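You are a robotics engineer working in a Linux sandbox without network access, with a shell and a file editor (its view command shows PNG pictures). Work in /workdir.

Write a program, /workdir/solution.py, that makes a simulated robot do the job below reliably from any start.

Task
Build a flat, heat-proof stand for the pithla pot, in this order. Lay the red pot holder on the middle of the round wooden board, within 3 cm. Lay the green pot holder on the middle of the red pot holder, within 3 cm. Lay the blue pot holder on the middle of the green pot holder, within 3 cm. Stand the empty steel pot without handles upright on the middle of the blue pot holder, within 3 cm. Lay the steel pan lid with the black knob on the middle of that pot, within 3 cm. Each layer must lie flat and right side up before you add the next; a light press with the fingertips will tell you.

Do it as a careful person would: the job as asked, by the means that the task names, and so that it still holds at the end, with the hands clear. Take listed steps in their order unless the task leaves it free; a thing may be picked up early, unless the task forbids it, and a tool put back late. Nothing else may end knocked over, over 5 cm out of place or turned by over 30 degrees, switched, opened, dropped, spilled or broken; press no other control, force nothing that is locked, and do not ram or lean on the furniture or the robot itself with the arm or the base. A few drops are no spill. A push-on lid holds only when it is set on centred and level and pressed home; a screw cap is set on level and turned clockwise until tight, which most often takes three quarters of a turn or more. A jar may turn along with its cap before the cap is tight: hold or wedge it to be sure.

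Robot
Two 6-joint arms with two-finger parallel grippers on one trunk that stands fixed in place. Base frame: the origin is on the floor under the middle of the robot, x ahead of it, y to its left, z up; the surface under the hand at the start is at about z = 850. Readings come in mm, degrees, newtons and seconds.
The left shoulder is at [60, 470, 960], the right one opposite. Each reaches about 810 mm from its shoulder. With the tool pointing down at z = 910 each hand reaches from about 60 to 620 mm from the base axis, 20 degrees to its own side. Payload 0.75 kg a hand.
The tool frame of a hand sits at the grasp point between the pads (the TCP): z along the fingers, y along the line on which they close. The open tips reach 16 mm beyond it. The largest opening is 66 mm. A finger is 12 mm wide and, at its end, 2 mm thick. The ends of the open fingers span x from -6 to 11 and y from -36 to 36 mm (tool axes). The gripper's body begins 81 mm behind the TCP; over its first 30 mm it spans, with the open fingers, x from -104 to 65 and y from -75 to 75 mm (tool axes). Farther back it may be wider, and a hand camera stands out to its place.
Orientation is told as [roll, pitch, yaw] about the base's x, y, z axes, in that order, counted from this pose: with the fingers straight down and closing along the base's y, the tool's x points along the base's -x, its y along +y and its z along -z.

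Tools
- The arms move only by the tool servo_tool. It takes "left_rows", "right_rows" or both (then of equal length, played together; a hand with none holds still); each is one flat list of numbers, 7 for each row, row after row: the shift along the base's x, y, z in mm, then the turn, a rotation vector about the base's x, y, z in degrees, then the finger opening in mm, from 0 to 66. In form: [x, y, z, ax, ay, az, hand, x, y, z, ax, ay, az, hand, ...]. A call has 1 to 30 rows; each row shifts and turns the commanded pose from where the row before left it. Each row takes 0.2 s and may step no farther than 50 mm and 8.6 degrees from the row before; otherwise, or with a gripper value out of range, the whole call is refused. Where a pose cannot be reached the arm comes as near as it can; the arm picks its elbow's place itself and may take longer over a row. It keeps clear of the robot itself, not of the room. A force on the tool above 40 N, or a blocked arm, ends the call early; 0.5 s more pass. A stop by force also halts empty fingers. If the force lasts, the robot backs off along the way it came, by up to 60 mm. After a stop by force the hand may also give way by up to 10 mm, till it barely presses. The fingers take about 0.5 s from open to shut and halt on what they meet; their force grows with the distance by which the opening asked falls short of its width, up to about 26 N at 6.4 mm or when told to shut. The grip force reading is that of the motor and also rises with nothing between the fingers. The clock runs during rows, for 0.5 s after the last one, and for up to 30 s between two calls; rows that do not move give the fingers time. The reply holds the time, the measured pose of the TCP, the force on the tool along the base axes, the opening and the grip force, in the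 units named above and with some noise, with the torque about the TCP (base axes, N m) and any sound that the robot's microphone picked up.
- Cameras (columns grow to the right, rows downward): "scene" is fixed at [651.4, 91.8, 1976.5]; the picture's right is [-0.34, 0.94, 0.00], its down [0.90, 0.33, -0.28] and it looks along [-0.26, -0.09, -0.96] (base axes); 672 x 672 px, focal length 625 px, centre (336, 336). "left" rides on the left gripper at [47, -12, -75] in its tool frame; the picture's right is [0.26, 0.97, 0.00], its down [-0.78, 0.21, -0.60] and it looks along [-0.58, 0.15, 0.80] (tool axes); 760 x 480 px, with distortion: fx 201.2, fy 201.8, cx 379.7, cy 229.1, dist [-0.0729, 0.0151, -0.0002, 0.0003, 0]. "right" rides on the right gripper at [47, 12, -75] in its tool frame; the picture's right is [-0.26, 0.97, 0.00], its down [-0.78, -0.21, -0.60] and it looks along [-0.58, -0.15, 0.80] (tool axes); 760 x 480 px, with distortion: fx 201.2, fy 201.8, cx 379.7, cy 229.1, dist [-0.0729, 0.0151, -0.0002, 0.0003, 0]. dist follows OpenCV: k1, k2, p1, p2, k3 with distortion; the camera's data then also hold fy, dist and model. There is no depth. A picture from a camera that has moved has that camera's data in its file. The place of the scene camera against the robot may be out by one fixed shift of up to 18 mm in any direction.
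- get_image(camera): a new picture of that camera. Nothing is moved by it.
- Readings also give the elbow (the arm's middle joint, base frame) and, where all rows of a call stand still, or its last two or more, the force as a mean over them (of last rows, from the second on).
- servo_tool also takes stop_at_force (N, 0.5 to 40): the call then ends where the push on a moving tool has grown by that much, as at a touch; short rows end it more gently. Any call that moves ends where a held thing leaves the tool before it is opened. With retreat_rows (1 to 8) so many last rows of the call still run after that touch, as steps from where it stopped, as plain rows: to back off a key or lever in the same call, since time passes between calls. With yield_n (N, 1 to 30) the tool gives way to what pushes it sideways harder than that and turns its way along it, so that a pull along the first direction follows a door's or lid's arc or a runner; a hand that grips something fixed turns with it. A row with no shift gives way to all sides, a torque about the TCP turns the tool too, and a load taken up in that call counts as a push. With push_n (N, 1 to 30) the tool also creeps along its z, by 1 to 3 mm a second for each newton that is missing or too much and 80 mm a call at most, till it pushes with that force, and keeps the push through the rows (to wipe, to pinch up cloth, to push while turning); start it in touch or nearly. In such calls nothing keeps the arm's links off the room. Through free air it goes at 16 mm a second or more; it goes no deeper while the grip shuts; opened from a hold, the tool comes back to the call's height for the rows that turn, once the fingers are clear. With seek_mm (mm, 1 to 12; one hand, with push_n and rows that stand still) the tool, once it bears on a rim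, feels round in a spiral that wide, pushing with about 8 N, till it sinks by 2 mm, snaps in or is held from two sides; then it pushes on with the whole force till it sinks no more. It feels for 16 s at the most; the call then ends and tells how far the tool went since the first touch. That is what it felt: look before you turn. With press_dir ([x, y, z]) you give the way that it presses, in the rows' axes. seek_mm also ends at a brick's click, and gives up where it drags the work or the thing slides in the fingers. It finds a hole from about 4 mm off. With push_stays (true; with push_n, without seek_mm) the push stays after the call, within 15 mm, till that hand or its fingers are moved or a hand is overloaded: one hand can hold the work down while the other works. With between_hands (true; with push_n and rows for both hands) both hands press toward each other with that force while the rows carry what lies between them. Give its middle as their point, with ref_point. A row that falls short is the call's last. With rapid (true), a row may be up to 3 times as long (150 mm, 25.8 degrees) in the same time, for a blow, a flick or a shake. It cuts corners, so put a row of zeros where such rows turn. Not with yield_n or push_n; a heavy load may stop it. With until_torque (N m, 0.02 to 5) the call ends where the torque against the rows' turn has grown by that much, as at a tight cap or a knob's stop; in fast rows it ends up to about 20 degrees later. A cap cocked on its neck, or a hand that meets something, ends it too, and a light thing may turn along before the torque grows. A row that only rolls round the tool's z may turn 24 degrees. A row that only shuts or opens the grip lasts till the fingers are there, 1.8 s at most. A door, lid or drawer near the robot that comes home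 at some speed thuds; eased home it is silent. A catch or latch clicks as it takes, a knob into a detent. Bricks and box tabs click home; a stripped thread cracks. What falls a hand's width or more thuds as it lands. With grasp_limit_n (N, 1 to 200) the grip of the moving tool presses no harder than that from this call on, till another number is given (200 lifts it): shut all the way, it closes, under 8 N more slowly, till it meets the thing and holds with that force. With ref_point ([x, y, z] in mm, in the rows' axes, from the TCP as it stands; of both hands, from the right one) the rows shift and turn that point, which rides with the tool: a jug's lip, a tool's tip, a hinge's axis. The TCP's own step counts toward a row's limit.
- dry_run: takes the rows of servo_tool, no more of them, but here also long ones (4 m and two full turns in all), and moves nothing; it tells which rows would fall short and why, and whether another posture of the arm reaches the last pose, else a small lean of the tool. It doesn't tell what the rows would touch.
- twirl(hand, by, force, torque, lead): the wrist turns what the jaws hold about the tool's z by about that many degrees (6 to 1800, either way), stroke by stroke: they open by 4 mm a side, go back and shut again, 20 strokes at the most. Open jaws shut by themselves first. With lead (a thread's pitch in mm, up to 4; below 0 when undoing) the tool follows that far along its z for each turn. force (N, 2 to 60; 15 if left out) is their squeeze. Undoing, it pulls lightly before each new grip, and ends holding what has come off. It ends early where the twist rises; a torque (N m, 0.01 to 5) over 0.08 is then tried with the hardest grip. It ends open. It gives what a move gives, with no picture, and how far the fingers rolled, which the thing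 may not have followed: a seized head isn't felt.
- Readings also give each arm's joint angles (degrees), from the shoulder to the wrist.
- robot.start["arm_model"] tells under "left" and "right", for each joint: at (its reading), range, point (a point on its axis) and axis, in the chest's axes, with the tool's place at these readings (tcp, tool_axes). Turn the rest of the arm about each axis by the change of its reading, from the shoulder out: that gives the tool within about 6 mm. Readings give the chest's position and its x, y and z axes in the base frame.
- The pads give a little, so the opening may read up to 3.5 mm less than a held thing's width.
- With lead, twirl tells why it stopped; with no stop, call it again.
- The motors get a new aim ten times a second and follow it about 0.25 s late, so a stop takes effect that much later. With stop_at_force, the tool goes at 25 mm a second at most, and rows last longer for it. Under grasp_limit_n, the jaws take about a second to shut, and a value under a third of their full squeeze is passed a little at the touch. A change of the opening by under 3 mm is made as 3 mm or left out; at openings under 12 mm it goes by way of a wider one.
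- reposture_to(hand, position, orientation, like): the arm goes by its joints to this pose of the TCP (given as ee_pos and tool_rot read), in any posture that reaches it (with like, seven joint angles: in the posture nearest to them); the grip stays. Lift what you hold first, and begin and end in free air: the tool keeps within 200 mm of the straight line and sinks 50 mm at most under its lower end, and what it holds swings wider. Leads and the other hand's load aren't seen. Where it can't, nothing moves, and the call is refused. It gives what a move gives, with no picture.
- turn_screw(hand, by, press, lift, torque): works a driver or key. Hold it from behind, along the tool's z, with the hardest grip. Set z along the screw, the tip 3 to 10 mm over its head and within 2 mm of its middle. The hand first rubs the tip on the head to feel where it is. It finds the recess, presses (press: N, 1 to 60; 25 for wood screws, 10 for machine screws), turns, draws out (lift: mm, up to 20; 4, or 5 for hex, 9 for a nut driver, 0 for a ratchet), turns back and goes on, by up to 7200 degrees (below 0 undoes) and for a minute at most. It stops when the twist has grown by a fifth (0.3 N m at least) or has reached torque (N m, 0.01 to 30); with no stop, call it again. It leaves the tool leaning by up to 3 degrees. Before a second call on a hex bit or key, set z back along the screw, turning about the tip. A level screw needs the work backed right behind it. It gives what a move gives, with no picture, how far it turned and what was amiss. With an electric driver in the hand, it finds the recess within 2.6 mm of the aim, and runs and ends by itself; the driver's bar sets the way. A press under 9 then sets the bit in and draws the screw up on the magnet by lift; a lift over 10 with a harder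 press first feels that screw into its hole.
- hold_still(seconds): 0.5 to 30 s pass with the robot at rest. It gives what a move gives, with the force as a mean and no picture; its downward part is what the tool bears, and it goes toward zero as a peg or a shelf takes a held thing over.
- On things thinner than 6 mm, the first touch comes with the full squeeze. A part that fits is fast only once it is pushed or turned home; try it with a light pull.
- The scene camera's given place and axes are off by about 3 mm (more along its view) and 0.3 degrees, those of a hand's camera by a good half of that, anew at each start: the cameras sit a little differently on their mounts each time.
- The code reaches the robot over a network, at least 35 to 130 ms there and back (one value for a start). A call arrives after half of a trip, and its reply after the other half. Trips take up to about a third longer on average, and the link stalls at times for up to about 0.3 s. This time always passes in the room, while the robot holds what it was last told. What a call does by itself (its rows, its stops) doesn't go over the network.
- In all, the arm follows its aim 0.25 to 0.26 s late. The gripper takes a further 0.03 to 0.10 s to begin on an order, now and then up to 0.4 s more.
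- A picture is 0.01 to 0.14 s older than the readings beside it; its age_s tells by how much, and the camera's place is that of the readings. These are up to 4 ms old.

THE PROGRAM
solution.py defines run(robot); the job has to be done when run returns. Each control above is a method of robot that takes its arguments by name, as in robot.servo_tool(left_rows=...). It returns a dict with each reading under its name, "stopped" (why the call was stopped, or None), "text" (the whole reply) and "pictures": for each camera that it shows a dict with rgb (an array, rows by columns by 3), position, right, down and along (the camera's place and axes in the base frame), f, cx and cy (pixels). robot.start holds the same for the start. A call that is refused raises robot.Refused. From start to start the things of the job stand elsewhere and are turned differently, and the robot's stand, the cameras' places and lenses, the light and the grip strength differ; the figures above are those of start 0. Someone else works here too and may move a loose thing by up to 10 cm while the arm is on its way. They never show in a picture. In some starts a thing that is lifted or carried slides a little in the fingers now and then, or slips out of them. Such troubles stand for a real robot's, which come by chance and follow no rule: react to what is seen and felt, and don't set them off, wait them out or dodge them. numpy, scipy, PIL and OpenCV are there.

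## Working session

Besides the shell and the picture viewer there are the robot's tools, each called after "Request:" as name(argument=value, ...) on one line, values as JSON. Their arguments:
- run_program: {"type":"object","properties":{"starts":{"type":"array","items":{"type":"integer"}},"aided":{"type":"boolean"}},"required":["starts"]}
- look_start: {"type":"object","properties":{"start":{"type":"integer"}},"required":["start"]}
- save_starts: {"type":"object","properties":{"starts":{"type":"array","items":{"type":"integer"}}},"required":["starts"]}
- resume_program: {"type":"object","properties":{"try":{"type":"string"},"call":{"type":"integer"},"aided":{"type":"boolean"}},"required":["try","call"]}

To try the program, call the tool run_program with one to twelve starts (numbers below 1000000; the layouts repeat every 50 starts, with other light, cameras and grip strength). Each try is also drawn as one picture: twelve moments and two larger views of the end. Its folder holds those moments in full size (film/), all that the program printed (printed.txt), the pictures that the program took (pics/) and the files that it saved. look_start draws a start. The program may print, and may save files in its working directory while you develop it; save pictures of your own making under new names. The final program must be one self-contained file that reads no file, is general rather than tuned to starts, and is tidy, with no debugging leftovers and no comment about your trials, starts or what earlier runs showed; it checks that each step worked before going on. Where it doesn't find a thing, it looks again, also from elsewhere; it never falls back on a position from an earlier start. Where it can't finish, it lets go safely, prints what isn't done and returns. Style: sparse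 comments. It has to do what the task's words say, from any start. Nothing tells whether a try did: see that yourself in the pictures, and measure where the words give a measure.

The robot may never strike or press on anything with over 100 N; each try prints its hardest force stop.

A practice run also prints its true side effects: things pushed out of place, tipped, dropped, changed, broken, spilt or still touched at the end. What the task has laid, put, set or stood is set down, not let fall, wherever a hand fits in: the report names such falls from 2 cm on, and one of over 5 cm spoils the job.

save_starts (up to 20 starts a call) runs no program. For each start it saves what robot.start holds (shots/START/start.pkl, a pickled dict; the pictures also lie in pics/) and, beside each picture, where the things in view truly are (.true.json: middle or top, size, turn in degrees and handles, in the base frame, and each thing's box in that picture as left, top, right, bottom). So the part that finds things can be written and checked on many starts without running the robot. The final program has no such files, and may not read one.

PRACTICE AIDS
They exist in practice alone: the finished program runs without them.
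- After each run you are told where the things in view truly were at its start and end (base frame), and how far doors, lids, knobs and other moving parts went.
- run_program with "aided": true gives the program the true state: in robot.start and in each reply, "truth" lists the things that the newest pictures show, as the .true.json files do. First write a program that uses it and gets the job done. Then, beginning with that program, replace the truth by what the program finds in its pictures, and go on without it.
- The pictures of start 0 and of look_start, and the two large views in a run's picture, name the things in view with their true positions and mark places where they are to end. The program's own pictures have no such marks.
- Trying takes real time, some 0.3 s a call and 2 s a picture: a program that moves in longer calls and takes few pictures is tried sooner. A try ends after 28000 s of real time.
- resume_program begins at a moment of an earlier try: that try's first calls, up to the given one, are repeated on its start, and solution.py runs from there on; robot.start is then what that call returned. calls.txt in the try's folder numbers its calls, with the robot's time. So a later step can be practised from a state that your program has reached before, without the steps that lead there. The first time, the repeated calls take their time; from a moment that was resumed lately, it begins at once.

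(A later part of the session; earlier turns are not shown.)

View /workdir/pics/m0.png

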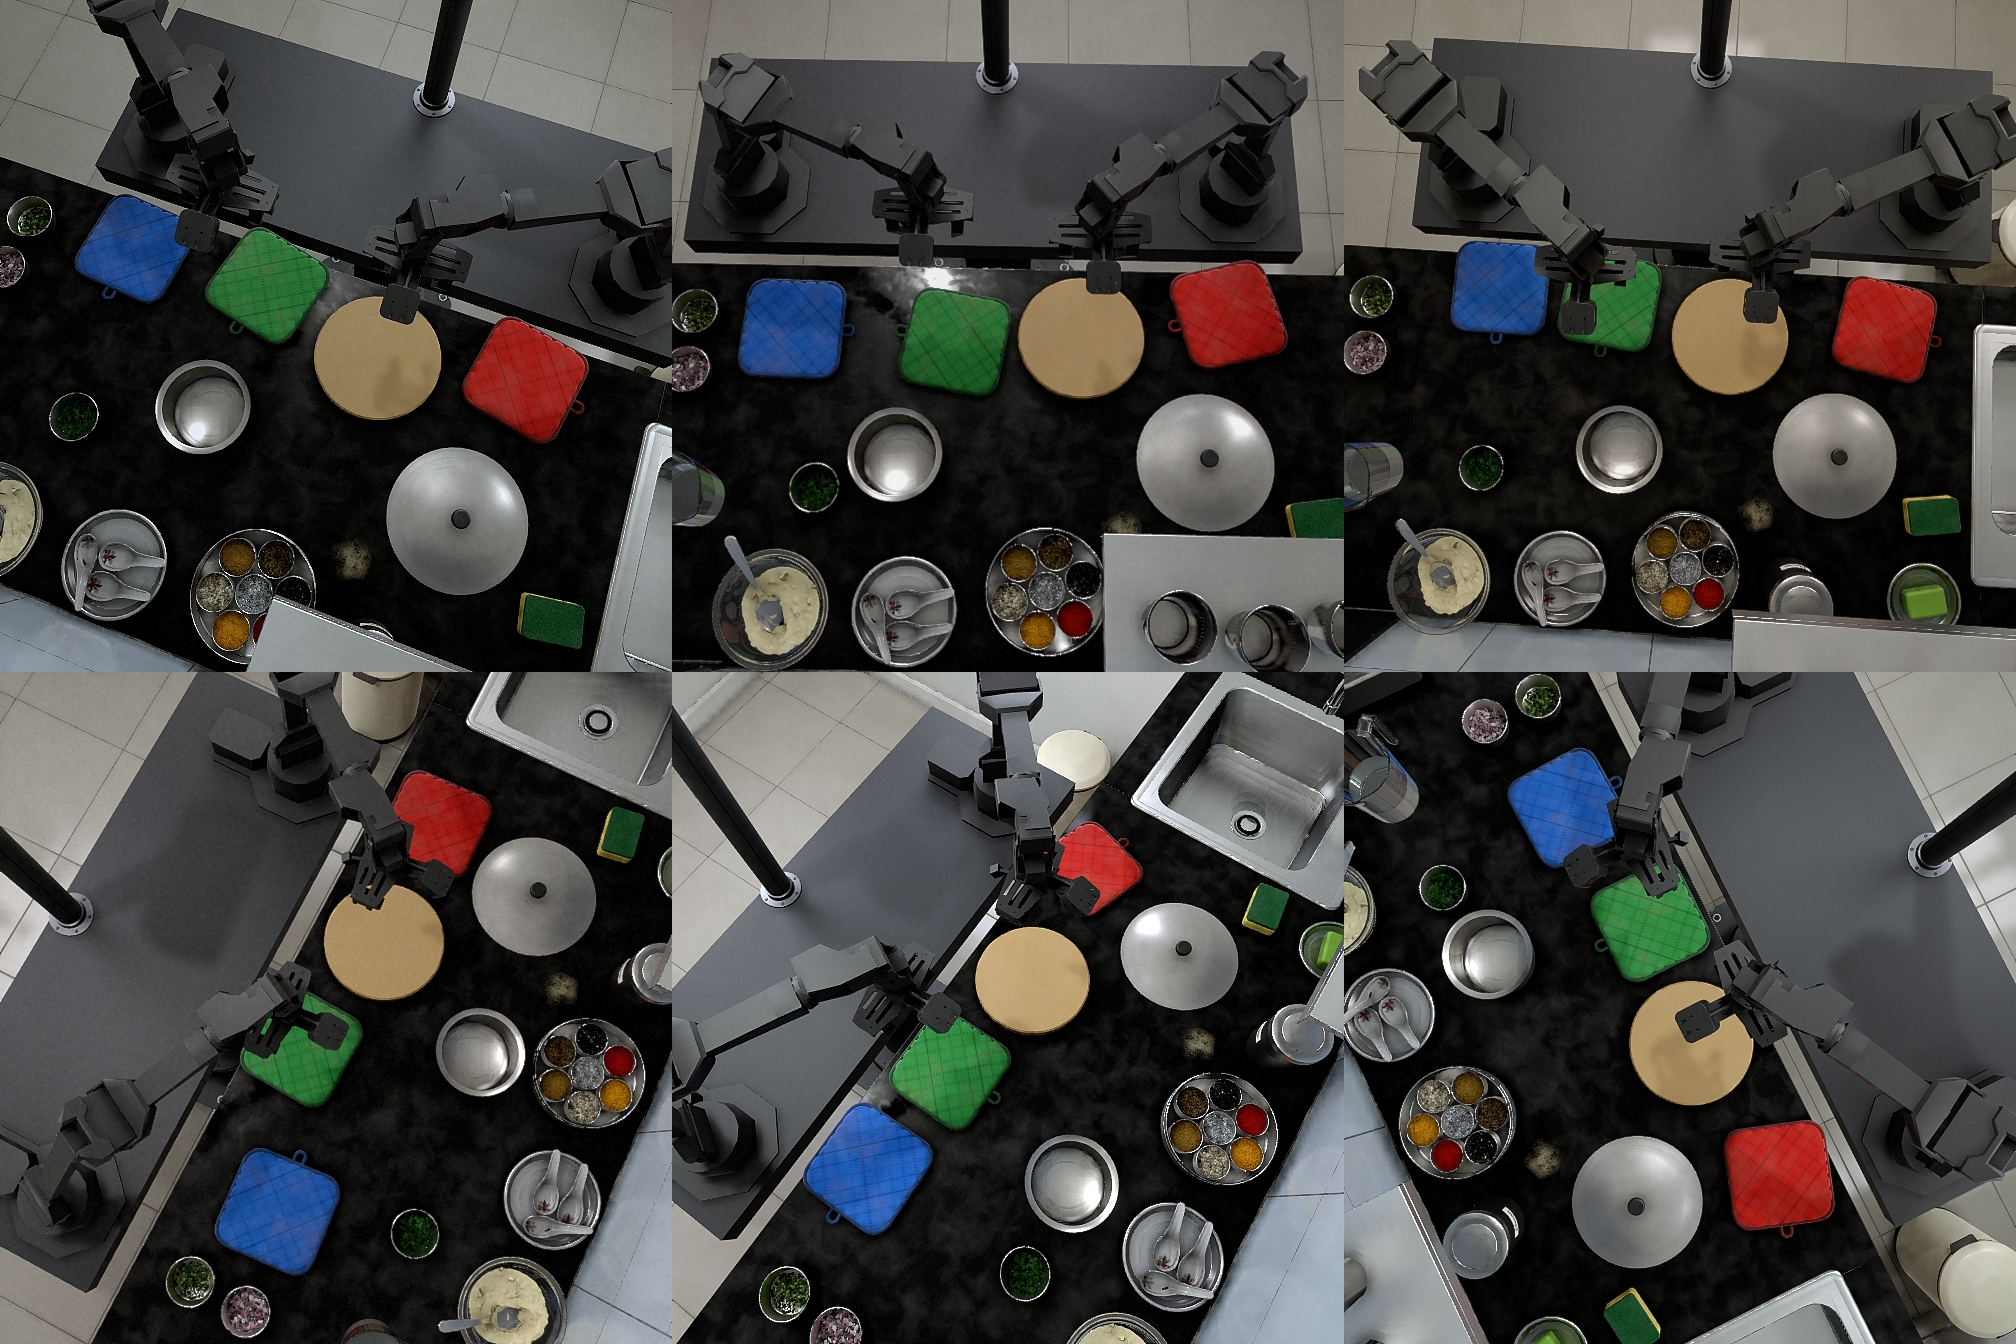

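```bash
cd /workdir; cat > z.py <<'E'
from PIL import Image
import numpy as np
def crop(p,b,s,g=1.0):
    im=Image.open(p).convert('RGB').crop(b)
    im=im.resize((im.width*s,im.height*s),Image.LANCZOS)
    a=(np.asarray(im)/255.)**g
    return Image.fromarray((a*255).astype('uint8'))
W=Image.new('RGB',(1600,1300))
W.paste(crop('shots/1/pics/000_scene.png',(50,250,400,520),3,0.6),(0,0))
W.paste(crop('shots/1/pics/000_scene.png',(450,250,630,540),3,0.6),(1050,0))
W.paste(crop('shots/0/pics/000_right.png',(170,20,700,260),2,0.6),(0,820))
W.paste(crop('shots/0/pics/000_left.png',(360,100,620,340),2,0.6),(1070,870))
W.save('pics/z0.png')
E
python3 z.py; python3 - <<'E'
import json
for s in range(20,40):
    t=json.load(open(f'/workdir/shots/{s}/pics/000_scene.true.json'))
    print(s,' | '.join(f"{th['name'][:9]} {th['centre'][0]:.0f},{th['centre'][1]:.0f},{th.get('yaw')}" for th in t['things']))
E
```

```text
20 pot holde 350,360,-90.0 | round rol 333,103,179.0 | pot holde 350,-120,-90.0 | pot holde 306,-396,86.0 | small ste 595,-122,-110.0 | steel pan 590,340,-90.0 | top brown 521,150,None
21 pot holde 324,352,12.0 | round rol 370,70,-90.0 | pot holde 350,-170,-90.0 | pot holde 425,-419,0.0 | small ste 599,-67,-109.0 | steel pan 590,290,-90.0 | chopped c 655,-390,-90.0 | top brown 521,100,None
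22 pot holde 320,353,97.0 | round rol 370,120,-90.0 | pot holde 382,-138,89.0 | pot holde 374,-355,5.0 | small ste 598,-130,-164.0 | steel pan 590,340,-90.0 | top brown 521,150,None | chopped c 655,-340,-90.0
23 pot holde 311,347,3.0 | round rol 370,70,-90.0 | pot holde 366,-164,-84.0 | pot holde 421,-428,4.0 | small ste 593,-190,6.0 | steel pan 590,290,-90.0 | top brown 521,100,None
24 pot holde 332,446,161.0 | round rol 370,120,-90.0 | pot holde 315,-154,178.0 | pot holde 323,-435,-89.0 | small ste 570,-182,-99.0 | steel pan 590,340,-90.0
25 pot holde 339,465,-82.0 | round rol 331,207,-88.0 | pot holde 324,-131,98.0 | pot holde 385,-430,-89.0 | small ste 599,-125,-70.0 | steel pan 621,328,-177.0 | top brown 521,150,None
26 pot holde 324,352,23.0 | round rol 370,70,-90.0 | pot holde 350,-170,-90.0 | pot holde 412,-415,-176.0 | small ste 570,-189,-78.0 | steel pan 590,290,-90.0 | top brown 521,100,None
27 pot holde 317,311,93.0 | round rol 370,70,-90.0 | pot holde 373,-178,-97.0 | pot holde 314,-425,-179.0 | small ste 592,-179,-94.0 | steel pan 590,290,-90.0 | top brown 521,100,None
28 pot holde 318,323,73.0 | round rol 370,70,-90.0 | pot holde 309,-173,-86.0 | pot holde 467,-389,-86.0 | small ste 546,-145,84.0 | steel pan 590,290,-90.0 | top brown 521,100,None
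29 pot holde 309,465,-97.0 | round rol 370,170,-90.0 | pot holde 335,-84,-73.0 | pot holde 348,-334,179.0 | small ste 564,-103,81.0 | steel pan 590,390,-90.0 | top brown 521,200,None
30 pot holde 333,451,-14.0 | round rol 370,170,-90.0 | pot holde 371,-90,93.0 | pot holde 392,-360,175.0 | small ste 605,-115,-122.0 | steel pan 590,390,-90.0 | chopped c 655,-290,-90.0 | chopped g 340,-540,-90.0
31 pot holde 344,437,86.0 | round rol 370,170,-90.0 | pot holde 350,-70,-90.0 | pot holde 324,-350,-93.0 | small ste 598,-44,-73.0 | steel pan 590,390,-90.0 | top brown 521,200,None
32 pot holde 353,362,179.0 | round rol 370,70,-90.0 | pot holde 320,-179,-176.0 | pot holde 304,-406,94.0 | small ste 631,-188,-86.0 | steel pan 590,290,-90.0 | top brown 521,100,None
33 pot holde 333,447,100.0 | round rol 370,170,-90.0 | pot holde 350,-70,-90.0 | pot holde 380,-332,92.0 | small ste 592,-126,14.0 | steel pan 590,390,-90.0 | top brown 521,200,None
34 pot holde 300,403,176.0 | round rol 370,120,-90.0 | pot holde 320,-124,-95.0 | pot holde 367,-380,-85.0 | small ste 564,-171,-174.0 | steel pan 590,340,-90.0 | top brown 521,150,None | chopped c 655,-340,-90.0
35 pot holde 320,348,-96.0 | round rol 370,120,-90.0 | pot holde 343,-132,91.0 | pot holde 364,-354,88.0 | small ste 611,-48,80.0 | steel pan 590,340,-90.0 | chopped c 655,-340,-90.0
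36 pot holde 340,339,179.0 | round rol 370,20,-90.0 | pot holde 350,-220,-90.0 | pot holde 364,-528,-1.0 | small ste 613,-128,-97.0 | steel pan 590,240,-90.0 | top brown 521,50,None
37 pot holde 328,413,105.0 | round rol 331,112,94.0 | pot holde 336,-127,-93.0 | pot holde 311,-352,-88.0 | small ste 577,-28,-119.0 | steel pan 590,340,-90.0 | top brown 521,150,None
38 pot holde 346,377,91.0 | round rol 370,120,-90.0 | pot holde 401,-171,-69.0 | pot holde 319,-405,88.0 | small ste 647,-159,-100.0 | steel pan 590,340,-90.0 | top brown 521,150,None
39 pot holde 304,418,0.0 | round rol 370,170,-90.0 | pot holde 363,-83,179.0 | pot holde 350,-290,-90.0 | small ste 599,-45,84.0 | steel pan 590,390,-90.0 | top brown 521,200,None
```

View /workdir/pics/z0.png

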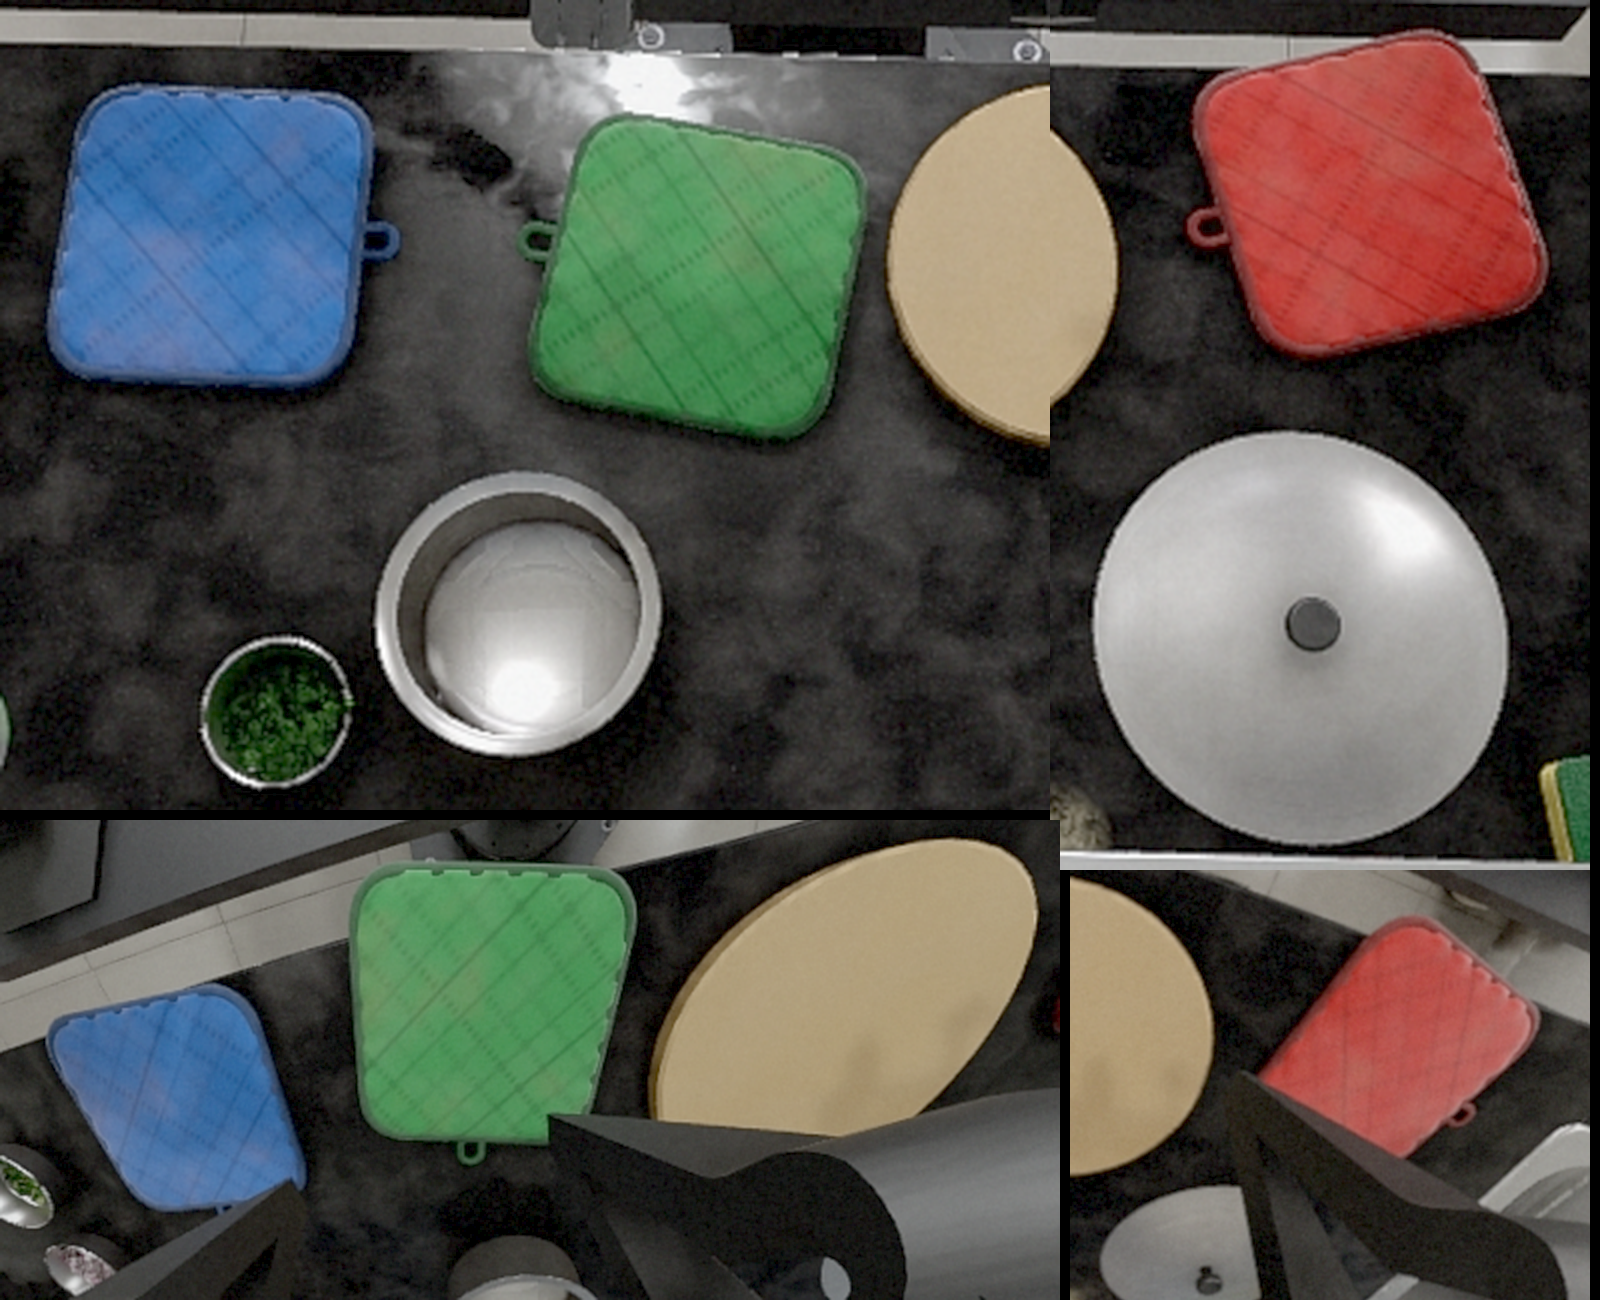

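```bash
mkdir -p /workdir/dev; cd /workdir; cat > dev/base.py <<'E'
import numpy as np, cv2
from scipy.spatial.transform import Rotation as Rot
np.set_printoptions(precision=1,suppress=True,linewidth=150)
R0=np.diag([-1.,1,-1])
def rpy2R(a): return Rot.from_euler('xyz',a,degrees=True).as_matrix()@R0
def R2rpy(R): return Rot.from_matrix(R@R0).as_euler('xyz',degrees=True)
def rv(v): return Rot.from_rotvec(v,degrees=True).as_matrix()
def ori(yaw,tilt=0): return rv([0,0,yaw])@rv([0,-tilt,0])@R0
class Arm:
    def __init__(s,robot,name):
        s.robot=robot;s.n=name;s.upd(robot.start);s.cp=s.p.copy();s.cR=s.R.copy();s.g=66 if s.open>60 else 0
    def upd(s,r):
        s.r=r;n=s.n
        s.p=np.array(r[n+'_ee_pos']);s.R=rpy2R(r[n+'_tool_rot']);s.f=np.array(r[n+'_ft_force']);s.open=r[n+'_opening'];s.q=np.array(r[n+'_joint angles'])
    def show(s,tag=''):
        r=s.r;n=s.n
        print(f"{tag} t={r['clock']} cmd",s.cp,R2rpy(s.cR),'p',s.p,np.array(r[n+'_tool_rot']),'f',s.f,'tq',r[n+'_ft_torque'],'op',s.open,r[n+'_grasp_force'],'stop',r['stopped'])
    def go(s,p=None,R=None,g=None,step=40,astep=8,still=0,tag='',**kw):
        p=s.cp if p is None else np.array(p,float);R=s.cR if R is None else R
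        if g is not None:s.g=g
        d=p-s.cp;w=Rot.from_matrix(R@s.cR.T).as_rotvec(degrees=True)
        n=int(max(1,np.ceil(np.linalg.norm(d)/step),np.ceil(np.linalg.norm(w)/astep)))
        rows=[list(d/n)+list(w/n)+[s.g]]*n+[[0]*6+[s.g]]*still
        for i in range(0,len(rows),30):
            r=s.robot.servo_tool(**{s.n+'_rows':[float(x) for row in rows[i:i+30] for x in row]},**kw)
            s.upd(r)
            if r['stopped']:break
        s.cp=p.copy();s.cR=R.copy()
        s.show(tag)
        if r['stopped']: s.cp=s.p.copy()
        return r
def things(r,name): return [t for t in r['truth'] if name in t['name']] if isinstance(r['truth'],list) else None
E
cat > dev/e1.py <<'E'
def run(robot):
    print(robot.start.keys()); print(robot.start['truth'])
    L=Arm(robot,'left');R=Arm(robot,'right')
    L.show();R.show()
    r=R.go([360,-250,1000],ori(0))
    print(r['text']);print(r.keys(),r['pictures'].keys())
    for i in range(2): R.go(still=1)
    R.go([360,-250,990])
    R.go([360,-250,985])
    R.go([360,-250,980])
    R.go([360,-250,975])
    R.go([360,-250,980])
    R.go([360,-250,985])
    R.go([360,-250,990])
    R.go([365,-250,990])
    R.go([370,-250,990])
    R.go([375,-250,990])
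    R.go([370,-250,990])
    R.go([365,-250,990])
    r=R.go([360,-250,930],ori(90))
    r=robot.get_image(camera='right');print(r['text'])
    robot.get_image(camera='scene')
    r=R.go([360,-250,890],ori(90),g=35)
    robot.get_image(camera='right')
    r=R.go([360,-220,880],ori(90),g=0)
    robot.get_image(camera='right')
    r=R.go([360,-220,850],stop_at_force=8,step=5)
    print(r['text'])
    robot.get_image(camera='right')
    r=R.go([360,-220,930])
E
cat dev/base.py dev/e1.py > solution.py
```

```text
(no output)
```

Request:
run_program(starts=[1], aided=true)

```text
start 1: the program ran to its end; ended at 24 s after 25 calls; force stops 0; side effects: none; picture: runs/003_start1/film.png
truly, at the start (base frame, mm): pot holder middle [318.0, 433.0, 856.0], turned -165.0 degrees; round rolling board middle [370.0, 170.0, 861.0], turned -90.0 degrees; pot holder middle [376.0, -73.0, 856.0], turned 170.0 degrees; pot holder middle [360.0, -352.0, 856.0], turned -1.0 degrees; small steel pot middle [602.0, -148.0, 894.0], turned -83.0 degrees; steel pan lid middle [590.0, 390.0, 870.0], turned -90.0 degrees; top brown cabinet drawer middle [521.0, 200.0, 728.0], slid to 0.0 (shut 0.0, open 575.0)
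truly, at the end (base frame, mm): pot holder middle [318.0, 433.0, 856.0], turned -165.0 degrees; round rolling board middle [370.0, 170.0, 861.0], turned -90.0 degrees; pot holder middle [376.0, -73.0, 856.0], turned 170.0 degrees; pot holder middle [360.0, -352.0, 856.0], turned -1.0 degrees; small steel pot middle [602.0, -148.0, 894.0], turned -83.0 degrees; steel pan lid middle [590.0, 390.0, 870.0], turned -90.0 degrees; chopped coriander bowl middle [655.0, -290.0, 868.0], turned -90.0 degrees; chopped green chilli bowl middle [340.0, -540.0, 868.0], turned -90.0 degrees; chopped onion bowl middle [450.0, -540.0, 868.0], turned -90.0 degrees; measuring jug middle [665.0, -515.0, 922.0], turned -125.0 degrees
truly, parts that move: top brown cabinet drawer slides from 0 (shut) to 575 (open) mm: 0 at the start, 0 to 0 on the way, 0 at the end; pot cupboard drawer slides from 0 (shut) to 575 (open) mm: 0 at the start, 0 to 0 on the way, 0 at the end
 [ 0.4  0.3 -0.1] f [-7.7 -3.8 -6.4] tq [0.17, -0.41, 0.01] op 65.9 0.0 stop None
 t=11.4 cmd [ 370. -250.  990.] [0. 0. 0.] p [ 366.  -251.6  993.8] [ 0.8 -0.3  0. ] f [-12.1  -7.7  -6.1] tq [0.17, -0.46, -0.03] op 65.9 0.0 stop None
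 t=12.3 cmd [ 375. -250.  990.] [0. 0. 0.] p [ 372.  -252.5  994. ] [ 0.7 -0.2  0. ] f [-12.1  -7.7  -6.2] tq [0.19, -0.36, -0.01] op 65.9 0.1 stop None
 t=13.1 cmd [ 370. -250.  990.] [0. 0. 0.] p [ 371.1 -252.6  993.3] [ 0.6 -0.1 -0.1] f [7.1 3.4 5. ] tq [-0.15, 0.02, 0.07] op 65.9 0.0 stop None
 t=14.0 cmd [ 365. -250.  990.] [0. 0. 0.] p [ 366.6 -252.5  989.1] [0.2 0.6 0. ] f [11.2  7.   3.5] tq [-0.31, 0.23, 0.05] op 65.9 0.0 stop None
 t=17.0 cmd [ 360. -250.  930.] [ 0.  0. 90.] p [ 358.8 -252.1  938. ] [ 1.2 -0.4 89.5] f [1.6 0.  7.6] tq [-0.17, 0.44, -0.02] op 65.9 0.1 stop None
taken
 t=18.7 cmd [ 360. -250.  890.] [ 0.  0. 90.] p [ 358.1 -253.   897.9] [ 1.4 -0.5 90.3] f [0.9 1.8 6.1] tq [-0.32, 0.24, 0.07] op 35.1 0.0 stop None
 t=20.2 cmd [ 360. -220.  880.] [ 0.  0. 90.] p [ 356.5 -226.5  884.1] [ 1.7  0.  89.9] f [-10.5  -9.7   0.6] tq [-0.03, -0.04, 0.05] op 0.0 25.6 stop None
 t=22.2 cmd [ 360. -220.  850.] [ 0.  0. 90.] p [ 358.6 -224.4  867. ] [ 1.4 -0.2 89.9] f [-3.1 -2.8 -1.2] tq [0.25, -0.35, 0.01] op 0.0 25.6 stop stopped in row 6 (right hand): the force on the tool changed by as much as was asked; the commanded pose now lies on the row's line, as far along as the tool got
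clock: 22.2
left_ee_pos: [306.6, 176.1, 1109.3]
left_tool_rot: [0.2, 0.6, 0.0]
left_ft_force: [0.0, -0.3, 0.1]
left_ft_torque: [0.03, -0.05, 0.02]
left_opening: 65.9
left_grasp_force: 0.0
left_joint angles: [49.8, 6.2, 0.0, 72.9, 0.4, 101.6, 49.8]
left_elbow: [119.0, 400.0, 1251.9]
right_ee_pos: [358.6, -224.4, 867.0]
right_tool_rot: [1.4, -0.2, 89.9]
right_ft_force: [-3.1, -2.8, -1.2]
right_ft_torque: [0.25, -0.35, 0.01]
right_opening: 0.0
right_grasp_force: 25.6
right_joint angles: [38.9, 16.0, 0.0, 107.4, 1.2, 57.6, -51.7]
right_elbow: [169.1, -382.0, 1232.0]
right joints allow a turn about the tool's z of: [220.0, -120.0]
chest position: [0.1, -0.0, 960.0]
chest axes: [[1.0, 0.0, 0.0], [0.0, 1.0, 0.0], [0.0, 0.0, 1.0]]
stopped in row 6 (right hand): the force on the tool changed by as much as was asked; the commanded pose now lies on the row's line, as far along as the tool got
 t=23.4 cmd [ 360. -220.  930.] [ 0.  0. 90.] p [ 358.3 -221.5  917.9] [ 3.   1.  89.9] f [  1.8  -1.6 -10.2] tq [0.23, -0.27, 0.02] op 0.0 25.9 stop None
```

```bash
cd /workdir/runs/003_start1; ls . pics film; grep -E "^ ?t=|dict_keys" printed.txt | cut -c1-200; head -3 printed.txt | cut -c1-600; head -5 calls.txt | cut -c1-200
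```

```text
.:
calls.txt
film
film.png
pics
printed.txt
solution.py

film:
00_0s.png
01_6s.png
02_6s.png
03_11s.png
04_11s.png
05_17s.png
06_17s.png
07_17s.png
08_17s.png
09_22s.png
10_22s.png
11_24s.png

pics:
000_left.json
000_left.png
000_right.json
000_right.png
000_scene.json
000_scene.png
020_right.json
020_right.png
021_scene.json
021_scene.png
023_right.json
023_right.png
025_right.json
025_right.png
027_right.json
027_right.png
dict_keys(['stopped', 'text', 'clock', 'left_ee_pos', 'left_tool_rot', 'left_ft_force', 'left_ft_torque', 'left_opening', 'left_grasp_force', 'left_joint angles', 'left_elbow', 'right_ee_pos', 'right_
 t=0.0 cmd [ 306.9  176.1 1109.3] [ 0.4  0.5 -0.1] p [ 306.9  176.1 1109.3] [ 0.4  0.5 -0.1] f [-0.3  0.4  0.6] tq [0.05, 0.03, 0.03] op 65.9 0.0 stop None
 t=0.0 cmd [ 272.8  -99.  1098.8] [-0.4  0.3  0.1] p [ 272.8  -99.  1098.8] [-0.4  0.3  0.1] f [-0.8 -0.9 -0.6] tq [0.01, -0.02, 0.01] op 65.9 0.2 stop None
 t=1.8 cmd [ 360. -250. 1000.] [0. 0. 0.] p [ 358.  -249.9  994.9] [-0.3  1.1  0. ] f [14.4 10.8  2.8] tq [-0.32, 0.28, -0.01] op 65.9 0.1 stop None
dict_keys(['stopped', 'text', 'clock', 'left_ee_pos', 'left_tool_rot', 'left_ft_force', 'left_ft_torque', 'left_opening', 'left_grasp_force', 'left_joint angles', 'left_elbow', 'right_ee_pos', 'right_
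 t=2.9 cmd [ 360. -250. 1000.] [0. 0. 0.] p [ 357.7 -251.1  994.3] [-0.2  1.1 -0.1] f [13.1 10.   3.1] tq [-0.38, 0.27, 0.01] op 65.9 0.1 stop None
 t=3.9 cmd [ 360. -250. 1000.] [0. 0. 0.] p [ 357.6 -251.2  994.3] [-0.2  1.1 -0.1] f [12.  10.1  1.9] tq [-0.35, 0.3, -0.02] op 65.9 0.0 stop None
 t=4.8 cmd [ 360. -250.  990.] [0. 0. 0.] p [ 358.5 -251.7  988.2] [ 0.1  0.7 -0.1] f [9.2 8.6 3.3] tq [-0.34, 0.28, -0.01] op 65.9 0.0 stop None
 t=5.6 cmd [ 360. -250.  985.] [0. 0. 0.] p [ 358.2 -252.2  984.1] [ 0.2  0.6 -0.1] f [9.7 7.1 4.3] tq [-0.35, 0.32, 0.04] op 65.9 0.1 stop None
 t=6.4 cmd [ 360. -250.  980.] [0. 0. 0.] p [ 358.6 -251.7  981.5] [ 0.4  0.3 -0.1] f [7.9 5.  4.8] tq [-0.35, 0.32, 0.04] op 65.9 0.1 stop None
 t=7.3 cmd [ 360. -250.  975.] [0. 0. 0.] p [ 357.9 -252.   977.3] [ 0.5  0.1 -0.1] f [6.  5.3 4.9] tq [-0.37, 0.28, -0.02] op 65.9 0.1 stop None
 t=8.1 cmd [ 360. -250.  980.] [0. 0. 0.] p [ 357.  -253.   977.7] [ 0.2  0.5 -0.1] f [-5.2 -4.  -7.4] tq [0.18, -0.41, 0.08] op 65.9 0.1 stop None
 t=8.9 cmd [ 360. -250.  985.] [0. 0. 0.] p [ 357.1 -252.9  981.2] [ 0.1  0.6 -0.1] f [-4.3 -2.5 -7.8] tq [0.17, -0.36, 0.02] op 65.9 0.0 stop None
 t=9.8 cmd [ 360. -250.  990.] [0. 0. 0.] p [ 357.3 -252.6  984.9] [ 0.   0.8 -0.1] f [-3.5 -3.1 -8. ] tq [0.19, -0.38, 0.02] op 65.9 0.0 stop None
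 t=10.6 cmd [ 365. -250.  990.] [0. 0. 0.] p [ 360.6 -251.6  990. ] [ 0.4  0.3 -0.1] f [-7.7 -3.8 -6.4] tq [0.17, -0.41, 0.01] op 65.9 0.0 stop None
 t=11.4 cmd [ 370. -250.  990.] [0. 0. 0.] p [ 366.  -251.6  993.8] [ 0.8 -0.3  0. ] f [-12.1  -7.7  -6.1] tq [0.17, -0.46, -0.03] op 65.9 0.0 stop None
 t=12.3 cmd [ 375. -250.  990.] [0. 0. 0.] p [ 372.  -252.5  994. ] [ 0.7 -0.2  0. ] f [-12.1  -7.7  -6.2] tq [0.19, -0.36, -0.01] op 65.9 0.1 stop None
 t=13.1 cmd [ 370. -250.  990.] [0. 0. 0.] p [ 371.1 -252.6  993.3] [ 0.6 -0.1 -0.1] f [7.1 3.4 5. ] tq [-0.15, 0.02, 0.07] op 65.9 0.0 stop None
 t=14.0 cmd [ 365. -250.  990.] [0. 0. 0.] p [ 366.6 -252.5  989.1] [0.2 0.6 0. ] f [11.2  7.   3.5] tq [-0.31, 0.23, 0.05] op 65.9 0.0 stop None
 t=17.0 cmd [ 360. -250.  930.] [ 0.  0. 90.] p [ 358.8 -252.1  938. ] [ 1.2 -0.4 89.5] f [1.6 0.  7.6] tq [-0.17, 0.44, -0.02] op 65.9 0.1 stop None
 t=18.7 cmd [ 360. -250.  890.] [ 0.  0. 90.] p [ 358.1 -253.   897.9] [ 1.4 -0.5 90.3] f [0.9 1.8 6.1] tq [-0.32, 0.24, 0.07] op 35.1 0.0 stop None
 t=20.2 cmd [ 360. -220.  880.] [ 0.  0. 90.] p [ 356.5 -226.5  884.1] [ 1.7  0.  89.9] f [-10.5  -9.7   0.6] tq [-0.03, -0.04, 0.05] op 0.0 25.6 stop None
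 t=22.2 cmd [ 360. -220.  850.] [ 0.  0. 90.] p [ 358.6 -224.4  867. ] [ 1.4 -0.2 89.9] f [-3.1 -2.8 -1.2] tq [0.25, -0.35, 0.01] op 0.0 25.6 stop stopped in row 6 (right hand): the force on the tool 
 t=23.4 cmd [ 360. -220.  930.] [ 0.  0. 90.] p [ 358.3 -221.5  917.9] [ 3.   1.  89.9] f [  1.8  -1.6 -10.2] tq [0.23, -0.27, 0.02] op 0.0 25.9 stop None
dict_keys(['stopped', 'text', 'clock', 'left_ee_pos', 'left_tool_rot', 'left_ft_force', 'left_ft_torque', 'left_opening', 'left_grasp_force', 'left_joint angles', 'left_elbow', 'right_ee_pos', 'right_tool_rot', 'right_ft_force', 'right_ft_torque', 'right_opening', 'right_grasp_force', 'right_joint angles', 'right_elbow', 'chest position', 'chest axes', 'truth', 'pictures', 'arm_model'])
[{'name': 'pot holder', 'centre': [318.0, 433.0, 856.0], 'size': [182.0, 201.0, 12.0], 'yaw': -165.0, 'tilt': 0, 'foot_top_z': [850.0, 862.0]}, {'name': 'round rolling board', 'centre': [370.0, 170.0, 861.0], 'size': [230.0, 230.0, 22.0], 'yaw': -90.0, 'tilt': 0, 'foot_top_z': [850.0, 872.0]}, {'name': 'pot holder', 'centre': [376.0, -73.0, 856.0], 'size': [182.0, 201.0, 12.0], 'yaw': 170.0, 'tilt': 0, 'foot_top_z': [850.0, 862.0]}, {'name': 'pot holder', 'centre': [360.0, -352.0, 856.0], 'size': [182.0, 201.0, 12.0], 'yaw': -1.0, 'tilt': 0, 'foot_top_z': [850.0, 862.0]}, {'name': 'small steel
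 t=0.0 cmd [ 306.9  176.1 1109.3] [ 0.4  0.5 -0.1] p [ 306.9  176.1 1109.3] [ 0.4  0.5 -0.1] f [-0.3  0.4  0.6] tq [0.05, 0.03, 0.03] op 65.9 0.0 stop None
1 1.8 s servo_tool
2 2.9 s servo_tool
3 3.9 s servo_tool
4 4.8 s servo_tool
5 5.6 s servo_tool
```

```bash
cd /workdir; cat > dev/mont.py <<'E'
import sys,numpy as np
from PIL import Image,ImageDraw
# usage: mont.py out cols scale gamma files[:x0,y0,x1,y1]...
out,cols,sc,g=sys.argv[1],int(sys.argv[2]),float(sys.argv[3]),float(sys.argv[4])
ims=[]
for a in sys.argv[5:]:
    p,_,b=a.partition(':')
    im=Image.open(p).convert('RGB')
    if b: im=im.crop(tuple(map(int,b.split(','))))
    im=im.resize((int(im.width*sc),int(im.height*sc)),Image.LANCZOS)
    im=Image.fromarray(((np.asarray(im)/255.)**g*255).astype('uint8'))
    ImageDraw.Draw(im).text((3,3),p.split('/')[-1] if len(p.split('/'))<3 else p.split('/')[-3]+' '+p.split('/')[-1],fill=(255,255,0))
    ims.append(im)
w=max(i.width for i in ims);h=max(i.height for i in ims)
W=Image.new('RGB',(w*cols,h*((len(ims)+cols-1)//cols)))
for i,im in enumerate(ims): W.paste(im,(w*(i%cols),h*(i//cols)))
W.save(out)
E
P=runs/003_start1/pics; python3 dev/mont.py pics/a.png 2 1 0.6 $P/020_right.png $P/023_right.png $P/025_right.png $P/027_right.png
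```

```text
(no output)
```

View /workdir/pics/a.png

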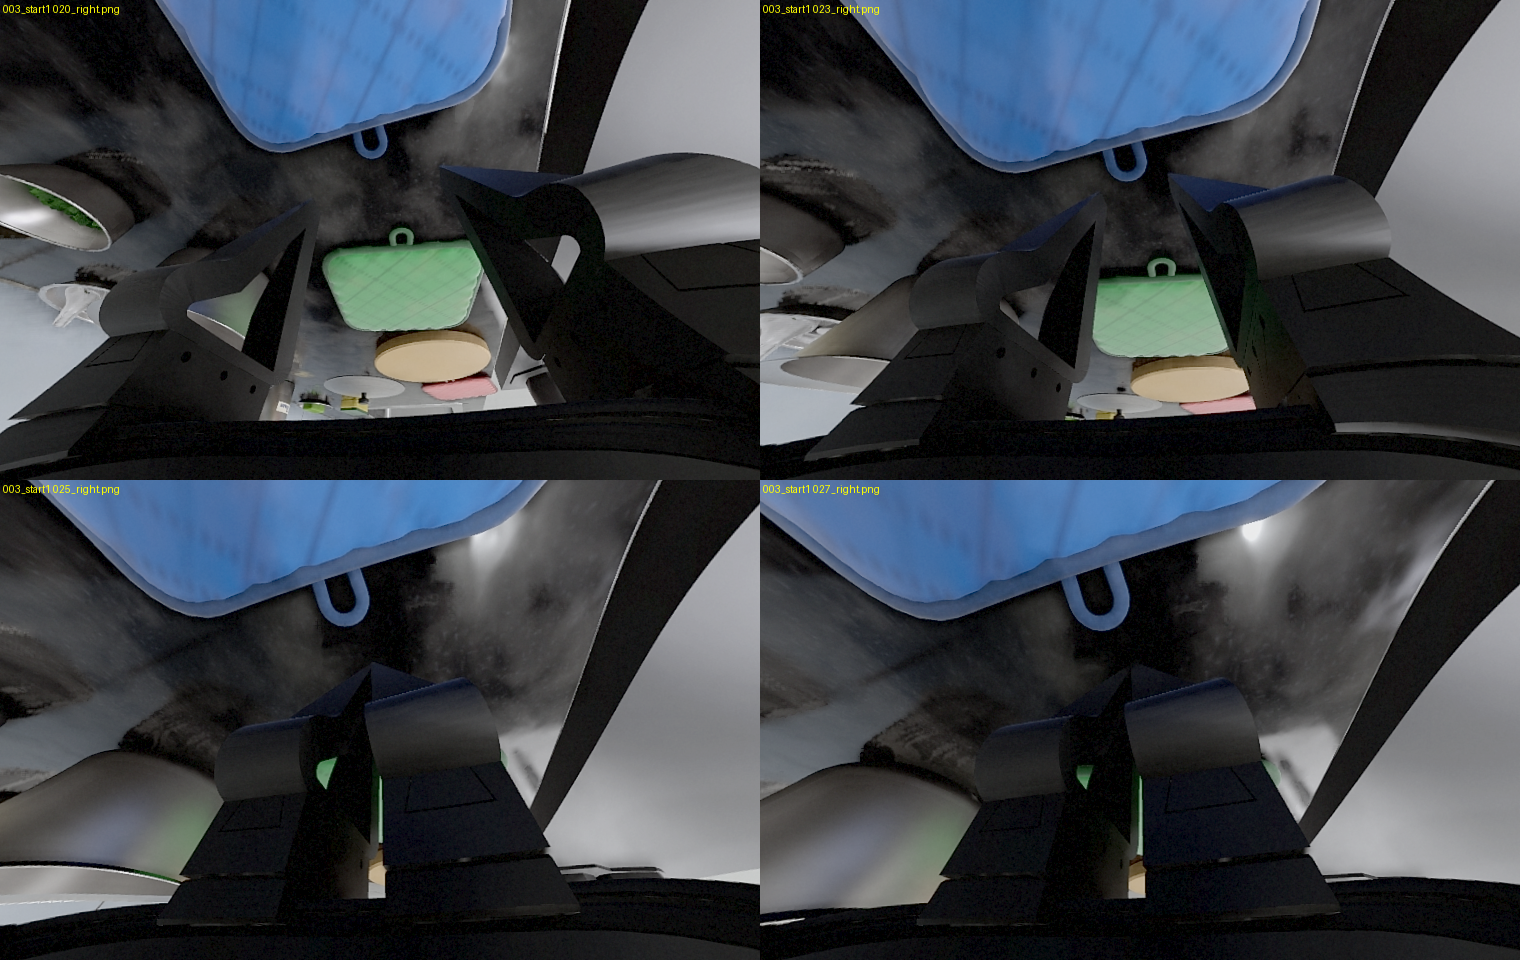

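View /workdir/runs/003_start1/film.png

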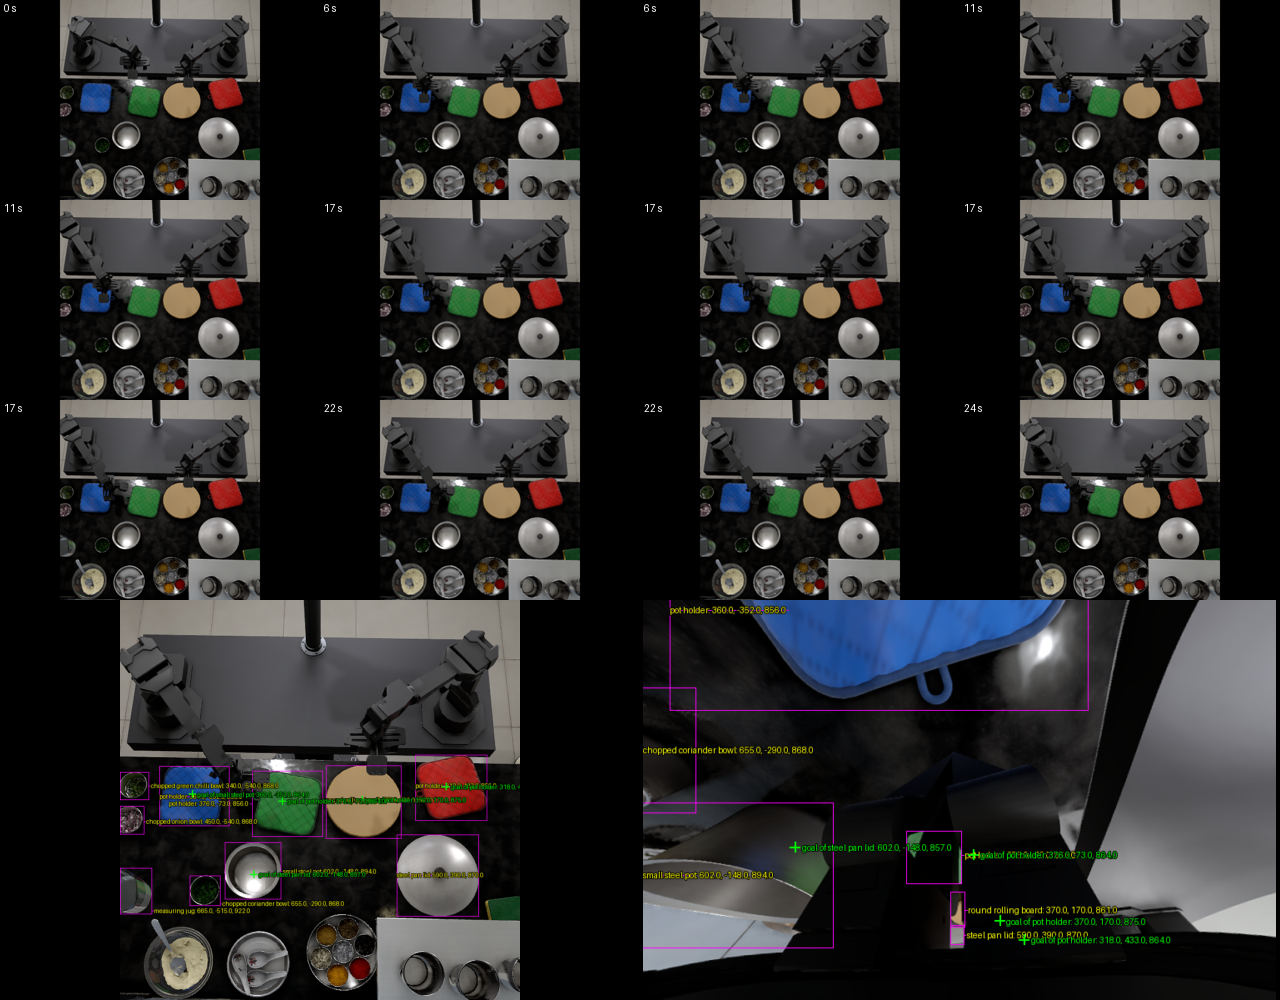

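```bash
cd /workdir; cat >> dev/base.py <<'E'
def settle(A,p,R=None,n=3,tol=1.2,**kw):
    p=np.array(p,float)
    A.go(p,R,**kw)
    for i in range(n):
        e=p-A.p
        if np.linalg.norm(e)<tol:break
        A.go(A.cp+e*0.9,tag='  fix')
def tr(r,name):
    for t in r.get('truth',[]):
        if name in t['name']: print('    T',t['name'],t['centre'],'yaw',t.get('yaw'),'tilt',t.get('tilt'),t.get('foot_top_z'))
E
cat > dev/e2.py <<'E'
def run(robot):
    L=Arm(robot,'left');R=Arm(robot,'right')
    R.go([361.6,-262,950],ori(90),g=45)
    settle(R,[361.6,-262,885])
    robot.get_image(camera='right')
    R.go(R.cp-[0,0,30],stop_at_force=6,step=5)
    robot.get_image(camera='right')
    r=R.go(g=0,still=3);tr(r,'holder')
    r=robot.get_image(camera='right');tr(r,'holder')
    for dz in (20,20,40,60,80):
        r=R.go(R.cp+[0,0,dz],step=10)
        r=robot.get_image(camera='right');tr(r,'holder')
    r=robot.get_image(camera='scene');tr(r,'holder')
E
cat dev/base.py dev/e2.py > solution.py
```

```text
(no output)
```

Request:
run_program(starts=[1], aided=true)

```text
start 1: the program ran to its end; ended at 19 s after 21 calls; force stops 0; side effects: pot holder is still touched; picture: runs/004_start1/film.png
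truly, at the start (base frame, mm): pot holder middle [318.0, 433.0, 856.0], turned -165.0 degrees; round rolling board middle [370.0, 170.0, 861.0], turned -90.0 degrees; pot holder middle [376.0, -73.0, 856.0], turned 170.0 degrees; pot holder middle [360.0, -352.0, 856.0], turned -1.0 degrees; small steel pot middle [602.0, -148.0, 894.0], turned -83.0 degrees; steel pan lid middle [590.0, 390.0, 870.0], turned -90.0 degrees; top brown cabinet drawer middle [521.0, 200.0, 728.0], slid to 0.0 (shut 0.0, open 575.0)
truly, at the end (base frame, mm): pot holder middle [318.0, 433.0, 856.0], turned -165.0 degrees; round rolling board middle [370.0, 170.0, 861.0], turned -90.0 degrees; pot holder middle [376.0, -73.0, 856.0], turned 170.0 degrees; pot holder middle [363.0, -348.0, 1074.0], turned -1.0 degrees; small steel pot middle [602.0, -148.0, 894.0], turned -83.0 degrees; steel pan lid middle [590.0, 390.0, 870.0], turned -90.0 degrees; chopped green chilli bowl middle [340.0, -540.0, 868.0], turned -90.0 degrees; chopped coriander bowl middle [655.0, -290.0, 868.0], turned -90.0 degrees; chopped onion bowl middle [450.0, -540.0, 868.0], turned -90.0 degrees; measuring jug middle [665.0, -515.0, 922.0], turned -125.0 degrees
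truly, parts that move: top brown cabinet drawer slides from 0 (shut) to 575 (open) mm: 0 at the start, 0 to 0 on the way, 0 at the end; pot cupboard drawer slides from 0 (shut) to 575 (open) mm: 0 at the start, 0 to 0 on the way, 0 at the end
pot holder [318.0, 433.0, 856.0] yaw -165.0 tilt 0 [850.0, 862.0]
    T pot holder [376.0, -73.0, 856.0] yaw 170.0 tilt 0 [850.0, 862.0]
    T pot holder [359.0, -352.0, 856.0] yaw 0.0 tilt 0 [850.0, 863.0]
    T pot holder [318.0, 433.0, 856.0] yaw -165.0 tilt 0 [850.0, 862.0]
    T pot holder [376.0, -73.0, 856.0] yaw 170.0 tilt 0 [850.0, 862.0]
    T pot holder [359.0, -352.0, 856.0] yaw 0.0 tilt 0 [850.0, 863.0]
 t=11.2 cmd [ 360.4 -262.1  891.9] [ 0.  0. 90.] p [ 358.1 -263.1  885.5] [ 3.4  0.8 90.1] f [  1.9  -0.4 -10.6] tq [0.25, -0.38, 0.03] op 17.2 32.7 stop None
    T pot holder [318.0, 433.0, 856.0] yaw -165.0 tilt 0 [850.0, 862.0]
    T pot holder [376.0, -73.0, 856.0] yaw 170.0 tilt 0 [850.0, 862.0]
    T pot holder [356.0, -354.0, 871.0] yaw -1.0 tilt 1 [862.0, 880.0]
 t=12.4 cmd [ 360.4 -262.1  911.9] [ 0.  0. 90.] p [ 358.4 -262.6  904.8] [ 3.4  0.7 90.1] f [  0.5   0.3 -10.2] tq [0.25, -0.38, 0.04] op 17.2 32.8 stop None
    T pot holder [318.0, 433.0, 856.0] yaw -165.0 tilt 0 [850.0, 862.0]
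    T pot holder [376.0, -73.0, 856.0] yaw 170.0 tilt 0 [850.0, 862.0]
    T pot holder [357.0, -353.0, 890.0] yaw -1.0 tilt 1 [881.0, 899.0]
 t=13.9 cmd [ 360.4 -262.1  951.9] [ 0.  0. 90.] p [ 360.  -261.6  945.1] [ 3.4  0.7 90.1] f [  0.5   0.5 -10.1] tq [0.26, -0.37, -0.01] op 17.2 32.7 stop None
    T pot holder [318.0, 433.0, 856.0] yaw -165.0 tilt 0 [850.0, 862.0]
    T pot holder [376.0, -73.0, 856.0] yaw 170.0 tilt 0 [850.0, 862.0]
    T pot holder [358.0, -352.0, 930.0] yaw -1.0 tilt 1 [922.0, 939.0]
 t=15.9 cmd [ 360.4 -262.1 1011.9] [ 0.  0. 90.] p [ 362.9 -259.3 1005.4] [ 3.5  0.7 90.1] f [ 1.4  1.5 -9.2] tq [0.34, -0.36, 0.04] op 17.2 32.9 stop None
    T pot holder [318.0, 433.0, 856.0] yaw -165.0 tilt 0 [850.0, 862.0]
    T pot holder [376.0, -73.0, 856.0] yaw 170.0 tilt 0 [850.0, 862.0]
    T pot holder [361.0, -349.0, 990.0] yaw -1.0 tilt 1 [982.0, 999.0]
 t=18.5 cmd [ 360.4 -262.1 1091.9] [ 0.  0. 90.] p [ 365.2 -258.7 1089.3] [ 2.9  0.3 90.1] f [-2.7 -2.5 -9.2] tq [0.38, -0.26, 0.02] op 17.2 33.3 stop None
    T pot holder [318.0, 433.0, 856.0] yaw -165.0 tilt 0 [850.0, 862.0]
    T pot holder [376.0, -73.0, 856.0] yaw 170.0 tilt 0 [850.0, 862.0]
    T pot holder [363.0, -348.0, 1074.0] yaw -1.0 tilt 0 [1067.0, 1081.0]
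    T pot holder [318.0, 433.0, 856.0] yaw -165.0 tilt 0 [850.0, 862.0]
    T pot holder [376.0, -73.0, 856.0] yaw 170.0 tilt 0 [850.0, 862.0]
    T pot holder [363.0, -348.0, 1074.0] yaw -1.0 tilt 0 [1067.0, 1081.0]
```

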